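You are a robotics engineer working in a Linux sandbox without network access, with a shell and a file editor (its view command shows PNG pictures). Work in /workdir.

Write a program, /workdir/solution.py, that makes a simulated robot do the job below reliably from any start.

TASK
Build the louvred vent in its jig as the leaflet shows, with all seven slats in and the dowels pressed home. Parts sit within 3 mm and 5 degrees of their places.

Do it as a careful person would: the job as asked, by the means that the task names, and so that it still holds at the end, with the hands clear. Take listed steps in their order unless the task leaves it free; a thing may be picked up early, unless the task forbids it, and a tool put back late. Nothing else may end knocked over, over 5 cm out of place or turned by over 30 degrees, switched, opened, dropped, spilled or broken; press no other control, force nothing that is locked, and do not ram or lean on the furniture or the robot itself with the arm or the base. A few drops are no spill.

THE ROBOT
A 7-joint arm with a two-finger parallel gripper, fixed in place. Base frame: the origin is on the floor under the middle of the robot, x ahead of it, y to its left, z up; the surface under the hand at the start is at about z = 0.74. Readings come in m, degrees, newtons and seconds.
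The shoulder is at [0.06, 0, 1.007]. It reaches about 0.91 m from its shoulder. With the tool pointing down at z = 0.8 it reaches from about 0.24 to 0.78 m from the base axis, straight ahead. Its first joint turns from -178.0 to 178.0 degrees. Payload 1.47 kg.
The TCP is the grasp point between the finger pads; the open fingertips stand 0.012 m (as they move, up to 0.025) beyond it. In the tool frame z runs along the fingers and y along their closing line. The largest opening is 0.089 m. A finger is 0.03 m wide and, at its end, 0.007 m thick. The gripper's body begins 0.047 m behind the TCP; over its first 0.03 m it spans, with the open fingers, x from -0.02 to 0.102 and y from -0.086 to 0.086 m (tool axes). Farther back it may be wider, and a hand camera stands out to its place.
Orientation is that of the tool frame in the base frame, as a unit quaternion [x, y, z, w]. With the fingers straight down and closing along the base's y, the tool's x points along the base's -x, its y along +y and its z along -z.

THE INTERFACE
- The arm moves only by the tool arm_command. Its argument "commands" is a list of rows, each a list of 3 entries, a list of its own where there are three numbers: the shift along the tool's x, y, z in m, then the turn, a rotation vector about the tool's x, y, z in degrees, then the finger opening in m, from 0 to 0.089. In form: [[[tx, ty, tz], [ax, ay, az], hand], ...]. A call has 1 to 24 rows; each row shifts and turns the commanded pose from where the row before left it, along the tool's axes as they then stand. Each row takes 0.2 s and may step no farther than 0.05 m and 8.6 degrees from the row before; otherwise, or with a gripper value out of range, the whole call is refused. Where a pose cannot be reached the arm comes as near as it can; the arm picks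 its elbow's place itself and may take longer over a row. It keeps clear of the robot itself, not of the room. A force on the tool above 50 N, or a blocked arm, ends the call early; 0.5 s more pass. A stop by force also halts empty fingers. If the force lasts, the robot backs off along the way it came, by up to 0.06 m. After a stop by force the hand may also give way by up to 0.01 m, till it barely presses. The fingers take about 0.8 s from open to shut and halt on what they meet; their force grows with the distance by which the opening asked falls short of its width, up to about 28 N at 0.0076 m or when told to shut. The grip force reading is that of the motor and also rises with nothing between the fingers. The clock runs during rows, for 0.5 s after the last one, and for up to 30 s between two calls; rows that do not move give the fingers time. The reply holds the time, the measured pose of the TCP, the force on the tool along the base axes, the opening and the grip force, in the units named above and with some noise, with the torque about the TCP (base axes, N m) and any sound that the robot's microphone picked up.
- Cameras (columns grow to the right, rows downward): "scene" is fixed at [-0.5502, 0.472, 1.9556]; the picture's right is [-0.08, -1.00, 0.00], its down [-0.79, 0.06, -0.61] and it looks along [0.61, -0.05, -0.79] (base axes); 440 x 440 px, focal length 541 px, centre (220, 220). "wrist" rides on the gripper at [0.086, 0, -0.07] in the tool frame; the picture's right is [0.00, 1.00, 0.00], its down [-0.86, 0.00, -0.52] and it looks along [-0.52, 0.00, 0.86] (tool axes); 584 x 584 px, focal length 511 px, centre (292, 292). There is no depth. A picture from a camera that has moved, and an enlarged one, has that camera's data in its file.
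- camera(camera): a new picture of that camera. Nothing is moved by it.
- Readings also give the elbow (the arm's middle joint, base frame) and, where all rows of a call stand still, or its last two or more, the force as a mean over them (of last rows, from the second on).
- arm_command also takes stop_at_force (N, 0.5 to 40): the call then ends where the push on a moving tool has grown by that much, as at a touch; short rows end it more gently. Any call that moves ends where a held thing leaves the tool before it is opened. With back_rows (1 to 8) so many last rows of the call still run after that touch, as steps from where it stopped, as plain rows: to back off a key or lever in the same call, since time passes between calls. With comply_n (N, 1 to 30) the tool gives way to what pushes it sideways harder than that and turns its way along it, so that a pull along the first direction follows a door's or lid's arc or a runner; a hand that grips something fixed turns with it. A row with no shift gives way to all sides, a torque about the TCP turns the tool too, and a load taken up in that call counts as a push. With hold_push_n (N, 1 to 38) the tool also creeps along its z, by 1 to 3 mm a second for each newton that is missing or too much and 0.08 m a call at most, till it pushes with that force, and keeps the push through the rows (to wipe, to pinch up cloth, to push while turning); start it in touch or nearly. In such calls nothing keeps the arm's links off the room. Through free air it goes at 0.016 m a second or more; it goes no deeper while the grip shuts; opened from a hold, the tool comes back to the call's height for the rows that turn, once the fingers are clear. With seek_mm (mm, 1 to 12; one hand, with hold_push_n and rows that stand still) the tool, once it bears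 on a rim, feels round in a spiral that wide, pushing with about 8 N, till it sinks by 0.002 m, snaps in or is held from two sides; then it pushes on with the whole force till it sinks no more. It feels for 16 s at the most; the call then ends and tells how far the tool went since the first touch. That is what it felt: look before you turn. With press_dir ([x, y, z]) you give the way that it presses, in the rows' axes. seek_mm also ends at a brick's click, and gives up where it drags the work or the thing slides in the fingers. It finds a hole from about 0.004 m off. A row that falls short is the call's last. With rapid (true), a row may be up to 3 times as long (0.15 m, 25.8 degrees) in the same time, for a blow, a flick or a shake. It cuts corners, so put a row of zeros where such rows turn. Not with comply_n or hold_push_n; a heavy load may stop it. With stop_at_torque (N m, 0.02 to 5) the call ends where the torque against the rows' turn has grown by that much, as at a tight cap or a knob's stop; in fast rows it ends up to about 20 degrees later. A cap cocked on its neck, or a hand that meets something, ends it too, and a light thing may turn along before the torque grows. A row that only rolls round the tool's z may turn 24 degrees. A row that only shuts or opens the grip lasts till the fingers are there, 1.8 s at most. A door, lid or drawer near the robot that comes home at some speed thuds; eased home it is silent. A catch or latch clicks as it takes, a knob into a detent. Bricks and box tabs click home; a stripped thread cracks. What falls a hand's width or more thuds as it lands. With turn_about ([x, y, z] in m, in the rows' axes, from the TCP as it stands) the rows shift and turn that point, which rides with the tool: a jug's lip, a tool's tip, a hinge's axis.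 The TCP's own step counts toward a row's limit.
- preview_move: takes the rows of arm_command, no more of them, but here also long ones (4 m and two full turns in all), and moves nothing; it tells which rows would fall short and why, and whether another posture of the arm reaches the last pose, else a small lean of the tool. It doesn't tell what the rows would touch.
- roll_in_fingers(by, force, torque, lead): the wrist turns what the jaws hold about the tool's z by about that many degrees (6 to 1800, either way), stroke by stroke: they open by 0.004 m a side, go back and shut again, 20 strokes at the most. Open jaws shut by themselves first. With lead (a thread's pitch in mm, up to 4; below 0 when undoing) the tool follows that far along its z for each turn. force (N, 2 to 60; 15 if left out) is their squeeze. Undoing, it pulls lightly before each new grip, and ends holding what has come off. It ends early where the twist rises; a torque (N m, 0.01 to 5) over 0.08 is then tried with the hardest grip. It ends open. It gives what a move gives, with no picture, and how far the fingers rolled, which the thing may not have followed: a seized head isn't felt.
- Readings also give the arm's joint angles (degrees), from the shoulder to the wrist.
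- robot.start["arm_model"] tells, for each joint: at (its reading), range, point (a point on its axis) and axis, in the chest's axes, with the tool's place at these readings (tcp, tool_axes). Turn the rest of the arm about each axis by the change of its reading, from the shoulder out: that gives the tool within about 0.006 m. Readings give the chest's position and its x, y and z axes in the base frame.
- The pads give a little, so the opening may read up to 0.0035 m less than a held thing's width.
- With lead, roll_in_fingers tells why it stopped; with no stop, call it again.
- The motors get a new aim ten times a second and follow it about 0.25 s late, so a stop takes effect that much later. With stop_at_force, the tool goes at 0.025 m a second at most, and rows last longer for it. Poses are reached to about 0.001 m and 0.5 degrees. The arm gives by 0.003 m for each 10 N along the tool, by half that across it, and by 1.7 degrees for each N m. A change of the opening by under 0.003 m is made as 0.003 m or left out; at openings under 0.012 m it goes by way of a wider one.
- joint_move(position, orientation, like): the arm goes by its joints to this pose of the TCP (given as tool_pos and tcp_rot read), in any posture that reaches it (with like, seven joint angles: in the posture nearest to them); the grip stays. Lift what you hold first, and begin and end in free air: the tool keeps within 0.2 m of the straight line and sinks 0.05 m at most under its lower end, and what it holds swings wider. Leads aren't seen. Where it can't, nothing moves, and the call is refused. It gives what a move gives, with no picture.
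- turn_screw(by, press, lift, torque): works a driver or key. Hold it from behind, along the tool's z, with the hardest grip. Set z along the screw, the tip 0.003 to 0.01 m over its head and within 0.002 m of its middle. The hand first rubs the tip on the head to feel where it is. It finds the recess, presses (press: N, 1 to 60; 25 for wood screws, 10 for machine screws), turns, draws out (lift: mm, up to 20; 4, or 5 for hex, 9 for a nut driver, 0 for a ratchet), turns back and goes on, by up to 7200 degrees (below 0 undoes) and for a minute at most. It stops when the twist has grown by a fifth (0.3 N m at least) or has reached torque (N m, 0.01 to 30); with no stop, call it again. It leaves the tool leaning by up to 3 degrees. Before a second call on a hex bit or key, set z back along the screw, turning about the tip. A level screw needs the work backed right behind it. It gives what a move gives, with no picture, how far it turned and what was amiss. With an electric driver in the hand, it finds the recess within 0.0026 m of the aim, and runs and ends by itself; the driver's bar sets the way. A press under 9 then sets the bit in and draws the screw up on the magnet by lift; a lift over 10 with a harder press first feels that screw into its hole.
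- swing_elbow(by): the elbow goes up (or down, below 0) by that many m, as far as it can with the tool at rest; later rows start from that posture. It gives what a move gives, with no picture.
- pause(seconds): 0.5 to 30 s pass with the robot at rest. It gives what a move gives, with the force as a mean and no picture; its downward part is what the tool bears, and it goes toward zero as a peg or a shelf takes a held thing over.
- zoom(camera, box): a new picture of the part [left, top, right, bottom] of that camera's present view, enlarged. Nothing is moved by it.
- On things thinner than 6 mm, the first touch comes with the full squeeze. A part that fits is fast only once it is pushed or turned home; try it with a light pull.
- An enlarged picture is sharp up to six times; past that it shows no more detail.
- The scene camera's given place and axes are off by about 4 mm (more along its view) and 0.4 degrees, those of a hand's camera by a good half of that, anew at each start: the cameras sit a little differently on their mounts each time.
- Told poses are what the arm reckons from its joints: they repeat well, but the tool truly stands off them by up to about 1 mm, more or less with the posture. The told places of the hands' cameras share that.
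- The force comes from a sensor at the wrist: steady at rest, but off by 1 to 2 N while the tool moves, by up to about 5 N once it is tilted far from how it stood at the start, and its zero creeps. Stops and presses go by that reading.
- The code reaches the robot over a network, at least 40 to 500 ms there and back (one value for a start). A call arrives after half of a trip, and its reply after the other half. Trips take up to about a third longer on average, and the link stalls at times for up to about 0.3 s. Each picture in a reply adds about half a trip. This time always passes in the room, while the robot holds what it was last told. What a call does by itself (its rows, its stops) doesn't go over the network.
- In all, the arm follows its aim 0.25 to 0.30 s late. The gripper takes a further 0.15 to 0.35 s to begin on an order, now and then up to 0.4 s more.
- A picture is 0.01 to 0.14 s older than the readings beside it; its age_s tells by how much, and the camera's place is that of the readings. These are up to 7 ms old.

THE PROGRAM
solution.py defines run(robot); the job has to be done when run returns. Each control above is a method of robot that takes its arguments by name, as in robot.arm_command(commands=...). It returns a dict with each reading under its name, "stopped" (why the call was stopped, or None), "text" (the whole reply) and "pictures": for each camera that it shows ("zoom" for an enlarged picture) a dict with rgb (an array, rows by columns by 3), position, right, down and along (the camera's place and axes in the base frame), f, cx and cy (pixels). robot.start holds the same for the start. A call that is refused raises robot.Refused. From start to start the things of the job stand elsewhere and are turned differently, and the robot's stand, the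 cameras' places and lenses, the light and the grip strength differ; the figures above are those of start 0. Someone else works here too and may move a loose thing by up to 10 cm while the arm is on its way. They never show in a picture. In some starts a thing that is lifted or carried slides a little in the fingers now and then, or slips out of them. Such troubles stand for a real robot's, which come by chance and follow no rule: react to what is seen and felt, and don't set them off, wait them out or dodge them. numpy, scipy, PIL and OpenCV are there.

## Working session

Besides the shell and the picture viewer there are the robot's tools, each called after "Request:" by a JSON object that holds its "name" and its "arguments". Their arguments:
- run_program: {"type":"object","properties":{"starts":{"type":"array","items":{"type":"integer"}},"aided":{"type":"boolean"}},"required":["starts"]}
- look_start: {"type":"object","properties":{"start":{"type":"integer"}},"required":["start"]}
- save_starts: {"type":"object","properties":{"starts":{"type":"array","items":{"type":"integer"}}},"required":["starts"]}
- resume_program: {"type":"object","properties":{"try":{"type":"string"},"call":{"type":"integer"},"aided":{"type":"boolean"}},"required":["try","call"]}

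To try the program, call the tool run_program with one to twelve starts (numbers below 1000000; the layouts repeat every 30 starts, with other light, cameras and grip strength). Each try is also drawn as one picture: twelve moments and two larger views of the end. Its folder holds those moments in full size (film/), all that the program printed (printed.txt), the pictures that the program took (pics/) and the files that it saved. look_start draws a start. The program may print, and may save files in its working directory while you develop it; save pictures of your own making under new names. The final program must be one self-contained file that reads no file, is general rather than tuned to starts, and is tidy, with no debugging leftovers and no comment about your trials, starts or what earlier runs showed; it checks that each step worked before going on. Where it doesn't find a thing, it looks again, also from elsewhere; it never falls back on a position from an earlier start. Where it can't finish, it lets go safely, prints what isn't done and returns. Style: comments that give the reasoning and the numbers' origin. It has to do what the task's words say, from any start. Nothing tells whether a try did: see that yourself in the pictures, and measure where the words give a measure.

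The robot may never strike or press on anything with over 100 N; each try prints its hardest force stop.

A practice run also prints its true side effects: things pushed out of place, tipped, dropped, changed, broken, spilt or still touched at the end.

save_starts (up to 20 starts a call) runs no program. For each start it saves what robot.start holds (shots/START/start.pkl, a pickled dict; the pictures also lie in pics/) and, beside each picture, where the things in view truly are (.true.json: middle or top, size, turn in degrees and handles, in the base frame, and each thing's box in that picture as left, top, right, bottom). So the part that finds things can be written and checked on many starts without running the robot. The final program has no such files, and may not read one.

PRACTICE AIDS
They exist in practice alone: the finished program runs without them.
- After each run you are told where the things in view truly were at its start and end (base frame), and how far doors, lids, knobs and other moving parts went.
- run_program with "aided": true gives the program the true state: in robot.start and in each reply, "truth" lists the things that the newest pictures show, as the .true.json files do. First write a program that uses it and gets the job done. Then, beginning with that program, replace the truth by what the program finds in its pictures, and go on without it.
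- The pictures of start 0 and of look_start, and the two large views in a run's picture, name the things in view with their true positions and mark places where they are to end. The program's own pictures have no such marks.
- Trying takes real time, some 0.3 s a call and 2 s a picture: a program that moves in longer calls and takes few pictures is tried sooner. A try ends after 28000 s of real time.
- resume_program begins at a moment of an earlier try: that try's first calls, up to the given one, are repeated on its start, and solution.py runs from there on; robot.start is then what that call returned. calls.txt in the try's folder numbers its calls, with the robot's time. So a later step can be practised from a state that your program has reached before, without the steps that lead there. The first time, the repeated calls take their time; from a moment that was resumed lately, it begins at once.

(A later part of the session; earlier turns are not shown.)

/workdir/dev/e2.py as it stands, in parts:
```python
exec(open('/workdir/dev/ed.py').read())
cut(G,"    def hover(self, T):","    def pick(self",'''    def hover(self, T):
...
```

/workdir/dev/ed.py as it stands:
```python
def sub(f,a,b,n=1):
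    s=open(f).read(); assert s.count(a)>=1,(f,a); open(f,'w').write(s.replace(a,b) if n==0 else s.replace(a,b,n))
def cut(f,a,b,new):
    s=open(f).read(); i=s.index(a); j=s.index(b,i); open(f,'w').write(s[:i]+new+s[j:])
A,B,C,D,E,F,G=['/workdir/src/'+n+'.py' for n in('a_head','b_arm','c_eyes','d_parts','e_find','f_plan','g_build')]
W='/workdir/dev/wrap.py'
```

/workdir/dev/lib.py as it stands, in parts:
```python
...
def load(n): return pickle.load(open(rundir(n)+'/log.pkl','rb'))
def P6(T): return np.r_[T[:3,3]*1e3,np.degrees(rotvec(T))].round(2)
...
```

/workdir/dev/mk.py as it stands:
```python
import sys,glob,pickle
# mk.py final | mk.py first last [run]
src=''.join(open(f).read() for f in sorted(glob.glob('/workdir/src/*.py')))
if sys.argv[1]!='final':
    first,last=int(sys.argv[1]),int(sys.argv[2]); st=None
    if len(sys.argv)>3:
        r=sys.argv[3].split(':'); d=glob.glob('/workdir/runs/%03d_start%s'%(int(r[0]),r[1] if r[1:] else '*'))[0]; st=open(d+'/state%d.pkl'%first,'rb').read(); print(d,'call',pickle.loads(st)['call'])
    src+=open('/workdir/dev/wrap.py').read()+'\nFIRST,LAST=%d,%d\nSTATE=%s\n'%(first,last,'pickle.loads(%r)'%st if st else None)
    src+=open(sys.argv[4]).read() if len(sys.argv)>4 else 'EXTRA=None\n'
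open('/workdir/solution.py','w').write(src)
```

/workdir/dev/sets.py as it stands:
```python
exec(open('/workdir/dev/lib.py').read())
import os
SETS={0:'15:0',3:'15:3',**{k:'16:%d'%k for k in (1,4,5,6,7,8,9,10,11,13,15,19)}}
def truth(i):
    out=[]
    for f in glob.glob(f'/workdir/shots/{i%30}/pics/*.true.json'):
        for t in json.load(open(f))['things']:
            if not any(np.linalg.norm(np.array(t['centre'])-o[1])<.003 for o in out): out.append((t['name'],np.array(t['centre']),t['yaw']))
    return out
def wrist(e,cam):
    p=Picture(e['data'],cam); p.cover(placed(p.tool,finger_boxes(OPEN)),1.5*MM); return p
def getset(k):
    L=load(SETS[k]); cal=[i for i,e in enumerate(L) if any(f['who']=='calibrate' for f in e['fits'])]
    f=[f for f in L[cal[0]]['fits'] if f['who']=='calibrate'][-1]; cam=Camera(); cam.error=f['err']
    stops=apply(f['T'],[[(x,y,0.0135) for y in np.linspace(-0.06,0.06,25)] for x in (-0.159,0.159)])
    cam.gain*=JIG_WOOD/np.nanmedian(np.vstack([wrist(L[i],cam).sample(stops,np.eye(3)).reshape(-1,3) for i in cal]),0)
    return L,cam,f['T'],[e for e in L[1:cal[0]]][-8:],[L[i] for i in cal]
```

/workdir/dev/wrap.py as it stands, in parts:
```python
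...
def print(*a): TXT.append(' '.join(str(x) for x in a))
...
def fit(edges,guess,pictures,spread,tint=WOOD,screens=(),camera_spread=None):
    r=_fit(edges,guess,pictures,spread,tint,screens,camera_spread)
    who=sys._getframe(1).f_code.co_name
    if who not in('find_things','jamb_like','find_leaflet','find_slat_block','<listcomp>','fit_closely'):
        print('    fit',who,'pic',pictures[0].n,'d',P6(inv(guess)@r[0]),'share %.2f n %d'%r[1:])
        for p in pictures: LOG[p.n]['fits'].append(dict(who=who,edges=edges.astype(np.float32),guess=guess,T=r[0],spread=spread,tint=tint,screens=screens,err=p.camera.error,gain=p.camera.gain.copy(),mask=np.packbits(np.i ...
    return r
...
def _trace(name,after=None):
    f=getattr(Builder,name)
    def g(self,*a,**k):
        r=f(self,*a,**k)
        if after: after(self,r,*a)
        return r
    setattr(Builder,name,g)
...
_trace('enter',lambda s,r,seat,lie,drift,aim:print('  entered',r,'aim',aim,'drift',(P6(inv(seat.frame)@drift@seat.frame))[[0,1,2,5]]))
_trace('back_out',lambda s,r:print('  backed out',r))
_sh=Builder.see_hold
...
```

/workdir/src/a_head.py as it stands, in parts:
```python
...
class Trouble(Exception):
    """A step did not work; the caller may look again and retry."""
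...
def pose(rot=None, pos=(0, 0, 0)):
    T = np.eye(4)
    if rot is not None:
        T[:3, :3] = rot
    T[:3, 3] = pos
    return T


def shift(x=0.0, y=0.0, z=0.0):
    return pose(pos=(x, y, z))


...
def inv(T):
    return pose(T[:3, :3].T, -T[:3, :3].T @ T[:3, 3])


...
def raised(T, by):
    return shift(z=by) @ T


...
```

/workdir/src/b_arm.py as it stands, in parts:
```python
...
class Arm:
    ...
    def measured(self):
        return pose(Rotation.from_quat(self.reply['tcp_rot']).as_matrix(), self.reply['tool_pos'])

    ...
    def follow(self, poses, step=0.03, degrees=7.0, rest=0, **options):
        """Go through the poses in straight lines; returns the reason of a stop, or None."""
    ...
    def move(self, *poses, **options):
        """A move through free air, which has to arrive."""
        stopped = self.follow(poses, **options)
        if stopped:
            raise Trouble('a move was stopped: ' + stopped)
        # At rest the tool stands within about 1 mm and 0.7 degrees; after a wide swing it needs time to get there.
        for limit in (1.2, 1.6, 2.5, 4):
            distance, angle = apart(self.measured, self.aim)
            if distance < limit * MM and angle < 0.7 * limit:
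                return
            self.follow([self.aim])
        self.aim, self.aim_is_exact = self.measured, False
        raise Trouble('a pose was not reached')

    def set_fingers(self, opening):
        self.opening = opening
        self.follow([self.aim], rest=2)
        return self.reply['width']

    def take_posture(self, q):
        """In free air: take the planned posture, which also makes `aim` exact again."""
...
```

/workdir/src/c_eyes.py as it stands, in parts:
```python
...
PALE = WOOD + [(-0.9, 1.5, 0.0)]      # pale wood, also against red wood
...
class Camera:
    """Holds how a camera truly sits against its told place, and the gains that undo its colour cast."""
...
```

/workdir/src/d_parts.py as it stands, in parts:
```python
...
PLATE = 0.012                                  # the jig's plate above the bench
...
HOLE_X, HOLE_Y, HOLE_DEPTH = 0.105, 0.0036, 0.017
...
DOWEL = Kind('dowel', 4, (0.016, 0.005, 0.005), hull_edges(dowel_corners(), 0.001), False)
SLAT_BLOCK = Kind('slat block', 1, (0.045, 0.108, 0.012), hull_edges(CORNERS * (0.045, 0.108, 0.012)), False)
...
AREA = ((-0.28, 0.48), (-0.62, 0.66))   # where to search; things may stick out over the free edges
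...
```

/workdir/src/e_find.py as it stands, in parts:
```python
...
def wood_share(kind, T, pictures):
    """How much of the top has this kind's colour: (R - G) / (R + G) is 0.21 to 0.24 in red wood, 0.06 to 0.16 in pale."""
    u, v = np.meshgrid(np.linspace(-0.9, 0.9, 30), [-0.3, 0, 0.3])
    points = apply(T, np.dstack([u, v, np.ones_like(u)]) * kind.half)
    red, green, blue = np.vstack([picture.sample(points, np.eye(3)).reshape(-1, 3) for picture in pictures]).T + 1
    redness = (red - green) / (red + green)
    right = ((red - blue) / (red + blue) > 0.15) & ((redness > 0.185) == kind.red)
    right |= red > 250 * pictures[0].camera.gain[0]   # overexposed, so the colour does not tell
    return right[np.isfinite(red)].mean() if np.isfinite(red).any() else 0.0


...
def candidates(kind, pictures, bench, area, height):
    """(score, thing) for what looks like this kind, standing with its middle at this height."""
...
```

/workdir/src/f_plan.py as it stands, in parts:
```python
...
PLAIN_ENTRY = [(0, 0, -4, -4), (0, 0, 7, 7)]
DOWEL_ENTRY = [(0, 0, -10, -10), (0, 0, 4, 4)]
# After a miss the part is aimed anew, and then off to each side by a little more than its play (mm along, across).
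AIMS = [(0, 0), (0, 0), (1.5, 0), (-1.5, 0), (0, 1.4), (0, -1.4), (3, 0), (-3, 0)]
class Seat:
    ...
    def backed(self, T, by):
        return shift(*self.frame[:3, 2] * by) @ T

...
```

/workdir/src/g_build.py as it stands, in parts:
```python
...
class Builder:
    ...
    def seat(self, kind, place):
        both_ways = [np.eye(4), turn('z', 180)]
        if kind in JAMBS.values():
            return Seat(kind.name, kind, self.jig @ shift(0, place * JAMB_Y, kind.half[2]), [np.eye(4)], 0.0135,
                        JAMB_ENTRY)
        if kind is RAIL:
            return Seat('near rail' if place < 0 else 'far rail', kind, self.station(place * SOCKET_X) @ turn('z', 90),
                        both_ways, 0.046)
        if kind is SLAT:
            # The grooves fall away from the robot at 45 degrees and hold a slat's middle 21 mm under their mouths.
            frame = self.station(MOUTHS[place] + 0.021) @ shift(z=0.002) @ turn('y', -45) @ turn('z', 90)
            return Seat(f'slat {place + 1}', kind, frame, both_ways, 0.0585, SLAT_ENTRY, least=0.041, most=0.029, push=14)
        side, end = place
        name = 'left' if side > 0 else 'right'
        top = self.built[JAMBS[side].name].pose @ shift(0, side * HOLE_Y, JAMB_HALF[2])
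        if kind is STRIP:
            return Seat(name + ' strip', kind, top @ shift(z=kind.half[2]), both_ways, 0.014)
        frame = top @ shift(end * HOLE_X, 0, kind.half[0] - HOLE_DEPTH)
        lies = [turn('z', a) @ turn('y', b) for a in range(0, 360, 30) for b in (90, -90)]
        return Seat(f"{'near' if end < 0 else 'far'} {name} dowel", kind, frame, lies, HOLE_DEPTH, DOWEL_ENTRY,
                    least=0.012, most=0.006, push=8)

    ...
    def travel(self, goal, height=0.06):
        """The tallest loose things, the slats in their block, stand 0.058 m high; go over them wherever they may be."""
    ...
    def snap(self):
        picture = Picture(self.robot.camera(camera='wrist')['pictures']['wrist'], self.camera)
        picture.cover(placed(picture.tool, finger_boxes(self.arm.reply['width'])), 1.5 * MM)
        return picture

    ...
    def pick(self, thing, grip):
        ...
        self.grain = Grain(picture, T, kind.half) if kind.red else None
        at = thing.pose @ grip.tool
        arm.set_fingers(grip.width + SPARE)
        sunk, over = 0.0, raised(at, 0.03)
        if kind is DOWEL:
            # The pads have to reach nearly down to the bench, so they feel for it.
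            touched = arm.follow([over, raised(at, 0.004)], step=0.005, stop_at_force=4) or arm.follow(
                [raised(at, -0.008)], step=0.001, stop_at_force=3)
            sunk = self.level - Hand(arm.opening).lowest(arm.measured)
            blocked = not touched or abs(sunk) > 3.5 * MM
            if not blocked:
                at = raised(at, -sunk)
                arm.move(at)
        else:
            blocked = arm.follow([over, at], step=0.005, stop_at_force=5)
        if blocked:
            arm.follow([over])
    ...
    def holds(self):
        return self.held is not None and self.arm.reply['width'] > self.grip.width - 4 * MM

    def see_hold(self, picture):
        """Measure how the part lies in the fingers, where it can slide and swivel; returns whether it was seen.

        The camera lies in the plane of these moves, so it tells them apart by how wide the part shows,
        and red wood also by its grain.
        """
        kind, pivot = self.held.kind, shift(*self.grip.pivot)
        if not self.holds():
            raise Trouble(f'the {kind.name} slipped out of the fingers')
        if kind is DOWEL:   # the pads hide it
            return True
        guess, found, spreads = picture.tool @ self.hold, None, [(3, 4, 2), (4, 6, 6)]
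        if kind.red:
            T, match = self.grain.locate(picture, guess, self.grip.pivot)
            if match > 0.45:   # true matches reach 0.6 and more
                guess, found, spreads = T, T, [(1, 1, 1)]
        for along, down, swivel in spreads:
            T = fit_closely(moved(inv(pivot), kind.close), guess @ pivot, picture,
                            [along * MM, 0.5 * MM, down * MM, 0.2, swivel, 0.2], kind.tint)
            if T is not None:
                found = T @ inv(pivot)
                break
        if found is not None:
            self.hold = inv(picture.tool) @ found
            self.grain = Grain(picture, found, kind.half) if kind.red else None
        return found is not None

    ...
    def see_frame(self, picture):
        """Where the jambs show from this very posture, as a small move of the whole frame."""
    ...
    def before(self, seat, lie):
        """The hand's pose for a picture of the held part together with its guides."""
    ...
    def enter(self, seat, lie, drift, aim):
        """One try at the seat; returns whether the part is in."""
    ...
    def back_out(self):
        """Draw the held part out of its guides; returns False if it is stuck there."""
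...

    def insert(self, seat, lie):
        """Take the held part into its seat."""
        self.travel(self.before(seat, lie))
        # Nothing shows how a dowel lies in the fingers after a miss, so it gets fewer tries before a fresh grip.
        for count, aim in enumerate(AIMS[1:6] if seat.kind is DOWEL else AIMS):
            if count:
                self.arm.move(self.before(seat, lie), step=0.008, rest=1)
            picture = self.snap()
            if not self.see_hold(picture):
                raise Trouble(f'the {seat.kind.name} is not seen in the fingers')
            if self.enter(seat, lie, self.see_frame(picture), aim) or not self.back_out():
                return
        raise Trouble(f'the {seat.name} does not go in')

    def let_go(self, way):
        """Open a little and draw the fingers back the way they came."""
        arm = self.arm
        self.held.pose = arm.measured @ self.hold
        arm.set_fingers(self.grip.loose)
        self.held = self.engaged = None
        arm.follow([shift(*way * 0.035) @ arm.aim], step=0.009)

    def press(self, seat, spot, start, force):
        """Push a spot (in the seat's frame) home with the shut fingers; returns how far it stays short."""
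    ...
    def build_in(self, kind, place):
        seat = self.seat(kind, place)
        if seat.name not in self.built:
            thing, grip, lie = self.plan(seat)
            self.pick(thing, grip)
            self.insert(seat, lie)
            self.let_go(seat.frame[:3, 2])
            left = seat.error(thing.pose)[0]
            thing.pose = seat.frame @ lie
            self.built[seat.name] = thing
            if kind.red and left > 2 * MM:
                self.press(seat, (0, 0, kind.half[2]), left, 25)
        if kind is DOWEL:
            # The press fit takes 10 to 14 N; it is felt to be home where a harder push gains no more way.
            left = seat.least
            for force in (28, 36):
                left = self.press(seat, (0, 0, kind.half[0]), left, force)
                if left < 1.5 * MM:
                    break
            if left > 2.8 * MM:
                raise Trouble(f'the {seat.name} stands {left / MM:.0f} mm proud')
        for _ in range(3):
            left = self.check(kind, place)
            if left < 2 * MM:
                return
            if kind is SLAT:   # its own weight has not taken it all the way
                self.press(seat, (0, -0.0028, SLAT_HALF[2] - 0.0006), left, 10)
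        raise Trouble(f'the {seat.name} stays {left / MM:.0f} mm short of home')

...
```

Request:
{"name": "resume_program", "arguments": {"try": "021_start8", "call": 389}}

```text
start 8: the program ran to its end; ended at 926 s after 66 calls; force stops 0; side effects: louvre dowel2 is still touched; picture: runs/022_start8/film.png
truly, at the start (base frame, m): jamb middle [0.228, 0.526, 0.763], turned -133.0 degrees; end rail middle [0.616, 0.026, 0.763], turned 42.0 degrees; cover strip middle [0.133, 0.586, 0.747], turned 47.0 degrees; jamb middle [0.195, 0.563, 0.763], turned -135.0 degrees; end rail middle [0.491, 0.204, 0.763], turned 32.0 degrees; cover strip middle [0.105, 0.737, 0.747], turned -131.0 degrees; slat middle [0.718, 0.343, 0.773], turned -46.0 degrees; slat middle [0.697, 0.32, 0.773], turned -46.0 degrees; slat middle [0.672, 0.302, 0.773], turned -46.0 degrees; slat middle [0.651, 0.279, 0.773], turned -46.0 degrees; slat middle [0.63, 0.256, 0.773], turned -46.0 degrees; slat middle [0.605, 0.237, 0.773], turned -46.0 degrees; slat middle [0.584, 0.215, 0.773], turned -46.0 degrees; dowel middle [0.382, 0.168, 0.745], turned 6.0 degrees; dowel middle [0.475, 0.105, 0.745], turned 167.0 degrees; dowel middle [0.574, 0.379, 0.745], turned -3.0 degrees
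truly, at the end (base frame, m): jamb middle [0.323, 0.453, 0.787], turned -135.0 degrees; end rail middle [0.473, 0.489, 0.775], turned 45.0 degrees; cover strip middle [0.133, 0.586, 0.747], turned 47.0 degrees; jamb middle [0.439, 0.337, 0.778], turned -135.0 degrees; end rail middle [0.289, 0.302, 0.777], turned 45.0 degrees; cover strip middle [0.105, 0.737, 0.747], turned -131.0 degrees; slat middle [0.446, 0.461, 0.789], turned 135.0 degrees; slat middle [0.424, 0.439, 0.787], turned 135.0 degrees; slat middle [0.403, 0.417, 0.786], turned 135.0 degrees; slat middle [0.381, 0.395, 0.785], turned 135.0 degrees; slat middle [0.359, 0.373, 0.784], turned 135.0 degrees; slat middle [0.338, 0.351, 0.783], turned 135.0 degrees; slat middle [0.316, 0.329, 0.781], turned 135.0 degrees; dowel middle [0.394, 0.529, 0.822], turned -147.0 degrees; dowel middle [0.574, 0.379, 0.745], turned -3.0 degrees; dowel middle [0.844, 0.189, 0.745], turned 119.0 degrees
z 3 low 4.00 [0.  0.5 0. ]
z 2 low 1.96 [ 0.1 -0.5 -0.7]
z 1 low 0.96 [ 0.  -0.4  0. ]
z 0 low 0.16 [ 0.   0.  -0.2]
z -1 low -0.60 [-0.7 -0.2  0.8]
z -2 low -0.58 [-1.5 -0.1  3. ]
z -3 low -0.64 [-2.1 -0.5  5.7]
z -4 low -0.63 [-2.8 -0.9  8.3]
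hold [ 0.4  0.  -0.4 -0.   0.2 -0. ]
(0, 0) dt 3.3 [ 0.06 -0.16  7.82] [-0.1, 0.3, 1.1] 0.0101 stopped in row 10: it sank and bears again, or is held from two sides; the commanded pose is now the measured one | time_s: 857.6
tool_pos: [0.3796, 0.5457, 0.8245]
tcp_rot: [0.374, 0.888, -0.099, 0.248]
ft_force: [-0.1, 0.3, 1.1]
mean force: [-0.35, -0.3, 3.76]
torque: [0.0, -0.05, 0.01]
width: 0.0101
grip_force: 28.1
joint angles: [65.9, 52.1, 6.2, 65.1, -33.4, 79.5, -53.0]
elbow: [0.1622, 0.2432, 1.146]
joints allow a turn about the tool's z of: [260.0, -130.0]
the tool went since the first touch: [0.0, 0.0004, -0.0054]
chest position: [-0.0001, 0.0001, 1.007]
chest axes: [[1.0, 0.0, 0.0], [0.0, 1.0, 0.0], [0.0, 0.0, 1.0]]
stopped in row 10: it sank and bears again, or is held from two sides; the commanded pose is now the measured one
(3, 0) dt 4.2 [-0.02 -0.68  7.4 ] [-0.5, -0.3, 0.7] 0.0101 stopped in row 10: it sank and bears again, or is held from two sides; the commanded pose is now the measured one | time_s: 870.1
(0, 3) dt 3.9 [0.31 1.54 8.3 ] [0.9, 0.6, -0.9] 0.0101 stopped in row 10: it sank and bears again, or is held from two sides; the commanded pose is now the measured one | time_s: 882.2
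(-3, 0) dt 3.0 [-0.11  0.21 12.55] [0.3, 0.0, 0.3] 0.0101 stopped in row 10: it sank and bears again, or is held from two sides; the commanded pose is now the measured one | time_s: 894.3
(0, -3) dt 18.5 [ 0.11 -3.9   6.57] [1.7, 4.4, 1.8] 0.0097 None | time_s: 919.1
"solution.py", line 342, in move
    raise Trouble('a pose was not reached')
<run_path>.Trouble: a pose was not reached
```

```bash
cd /workdir; export OMP_NUM_THREADS=1 OPENBLAS_NUM_THREADS=1; cat > /tmp/e.py <<'EOF'
exec(open('/workdir/dev/ed.py').read())
sub(F,"DOWEL_ENTRY = [(0, 0, -10, -10), (0, 0, 4, 4)]\n","")
sub(G,"lies, HOLE_DEPTH, DOWEL_ENTRY,\n                    least=0.012, most=0.006, push=8)","lies, HOLE_DEPTH,\n                    least=0.012, most=0.006, push=6)")
sub(G,", most=0.029, push=14)",", most=0.029)")
cut(G,'    def insert(self','    def let_go(','''    def insert(self, seat, lie):
        """Take the held part into its seat."""
        for aim in AIMS:
            picture = self.snap()
            if not self.see_hold(picture):
                raise Trouble(f'the {seat.kind.name} is not seen in the fingers')
            if self.enter(seat, lie, self.see_frame(picture), aim) or not self.back_out():
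                return
            self.arm.move(self.before(seat, lie), step=0.008, rest=1)
            self.arm.take_posture(self.arm.joints)
        raise Trouble(f'the {seat.name} does not go in')

    def insert_dowel(self, seat, lie):
        """The pads hide how a dowel lies in them, so it feels for its hole. Once in, it would lift the jamb if pulled."""
        arm, way = self.arm, seat.frame[:3, 2]
        home = self.see_frame(self.snap()) @ seat.frame @ lie @ inv(self.hold)
        arm.move(seat.backed(home, seat.travel + 0.009), step=0.006, rest=1)
        self.engaged = seat
        sank = arm.seek(-way, seat.push)
        if not self.holds() or not sank and (arm.measured[:3, 3] - home[:3, 3]) @ way > seat.least:
            raise Trouble(f'the {seat.name} does not go in')

''')
sub(G,"            self.insert(seat, lie)\n","            self.travel(self.before(seat, lie))\n            (self.insert_dowel if kind is DOWEL else self.insert)(seat, lie)\n")
sub(G,'''        if kind is DOWEL:   # the pads hide it
            return True
''','')
sub(B,'''    def set_fingers(''','''    def seek(self, way, force):
        """Press along this way and feel round for a hole; returns whether the tool sank into one."""
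        self.reply = self.robot.arm_command(commands=[[[0, 0, 0], [0, 0, 0], float(self.opening)]] * 10, seek_mm=6,
                                            hold_push_n=force, press_dir=(way @ self.aim[:3, :3]).tolist())
        self.aim, self.aim_is_exact = self.measured, False
        return 'it sank' in (self.reply['stopped'] or '')

    def set_fingers(''')
sub(B,'''                return
            self.follow([self.aim])
''','''                return
            goal = self.aim
            if limit > 1.2 and not self.aim_is_exact:
                self.aim = self.measured
            self.follow([goal])
''')
sub(G,'''            sunk = self.level - Hand''','''            arm.follow([raised(arm.aim, -0.001)], rest=1)   # at a stop the hand may have backed off the bench
            sunk = self.level - Hand''')
sub(E,"[-0.3, 0, 0.3])","[-0.4, 0.14, 0.4])")
sub(W,"_trace('back_out'","_trace('insert_dowel',lambda s,r,seat,lie:print('  entered True dowel',P6(inv(seat.frame)@s.arm.measured@s.hold)[:3]))\n_trace('back_out'")
EOF
python /tmp/e.py; cat dev/lib.py; cat > dev/s1.py <<'EOF'
# finder on survey pictures of a run: s1.py run:start first last step
exec(open('/workdir/dev/sets.py').read())
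r=sys.argv[1]; L=load(r); d=pickle.load(open(glob.glob('/workdir/runs/%03d_start%s'%(int(r.split(':')[0]),r.split(':')[1]))[0]+'/state%s.pkl'%sys.argv[4],'rb'))
cam=Camera(); cam.error=d['err']; cam.gain=d['gain']; bench=d['jig']@shift(z=-PLATE)
P=[wrist(e,cam) for e in L[int(sys.argv[2]):int(sys.argv[3])]]
for sc,t in candidates(SLAT_BLOCK,P,bench,AREA,.012): print(sc,t.pose[:3,3],fit(SLAT_BLOCK.edges,t.pose,P,[.002,.002,0,0,0,1],PALE)[1:])
EOF
python dev/s1.py 21:1 63 71 12
```

```text
import glob,pickle,sys,time,json
for f in sorted(glob.glob('/workdir/src/*.py')): exec(compile(open(f).read(),f,'exec'))
np.set_printoptions(precision=3,suppress=True,linewidth=200)
sys.path.insert(0,'/workdir/dev')
from meas import hcat,vcat,show,grid
def rundir(n): return glob.glob('/workdir/runs/%03d_start%s'%(int(str(n).split(':')[0]),(str(n).split(':')+['*'])[1]))[0]
def load(n): return pickle.load(open(rundir(n)+'/log.pkl','rb'))
def P6(T): return np.r_[T[:3,3]*1e3,np.degrees(rotvec(T))].round(2)
def P4(T): return np.r_[T[:3,3]*1e3,heading(T[:3,0])].round(2)
def overlay(pic,items,k=1,crop=None):
    im=u8(pic.rgb)
    im=cv2.resize(im,None,fx=k,fy=k,interpolation=cv2.INTER_CUBIC)
    for e,T in items:
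        p=pic.profiles(moved(T,e),np.linspace(-.001,.001,5),WOOD,())[0]
        for u,v in (pic.pixels(p)+.5)*k-.5:
            if 0<=u<im.shape[1]-1 and 0<=v<im.shape[0]-1: cv2.circle(im,(int(round(u)),int(round(v))),0 if k<2 else 1,(0,255,255),-1)
    if crop: im=im[crop[1]*k:crop[3]*k,crop[0]*k:crop[2]*k]
    return np.ascontiguousarray(im)
def ortho(pic,F,ru,rv,res):
    a,b=np.meshgrid(np.arange(ru[0],ru[1],res),np.arange(rv[0],rv[1],res))
    uv=pic.pixels(apply(F,np.dstack([a,b,0*a]))).astype(np.float32)
    return cv2.remap(u8(pic.rgb),uv[...,0],uv[...,1],cv2.INTER_LINEAR)
def u8(a): return np.where(np.isfinite(a),a,np.float32([0,0,70])).astype(np.uint8)
0.7735265493392944 [0.5223 0.3079 0.7521] (np.float64(0.8392282958199357), 522)
0.5747003555297852 [0.5054 0.2965 0.7521] (np.float64(0.6368159203980099), 384)
0.5704266428947449 [0.5379 0.3178 0.7521] (np.float64(0.5538694992412747), 365)
0.510919988155365 [0.4814 0.2781 0.7521] (np.float64(0.5751295336787565), 333)
0.4900079369544983 [0.5647 0.3363 0.7521] (np.float64(0.4752906976744186), 327)
```

```bash
cd /workdir; python dev/mk.py 0 17; cat > dev/sum.sh <<'EOF'
#!/bin/bash
# sum.sh RUN : one line per start
for d in /workdir/runs/$(printf %03d $1)_start*; do echo -n "== ${d##*start}:"; grep -E "STEP|entered|TROUBLE|set down|Traceback|END|Not done" $d/log.txt | awk '/STEP/{printf " %s",$2; next} /entered True/{next} /entered False/{printf "x"; next} /set down/{printf "d"; next} /END/{printf " END %s",$5; next} {s=$0; sub(/TROUBLE (the )?/,"",s); sub(/ w 0.*/,"",s); sub(/ call /,"@",s); printf "[%s]", s}'; echo; done
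EOF
chmod +x dev/sum.sh
```

```text
(no output)
```

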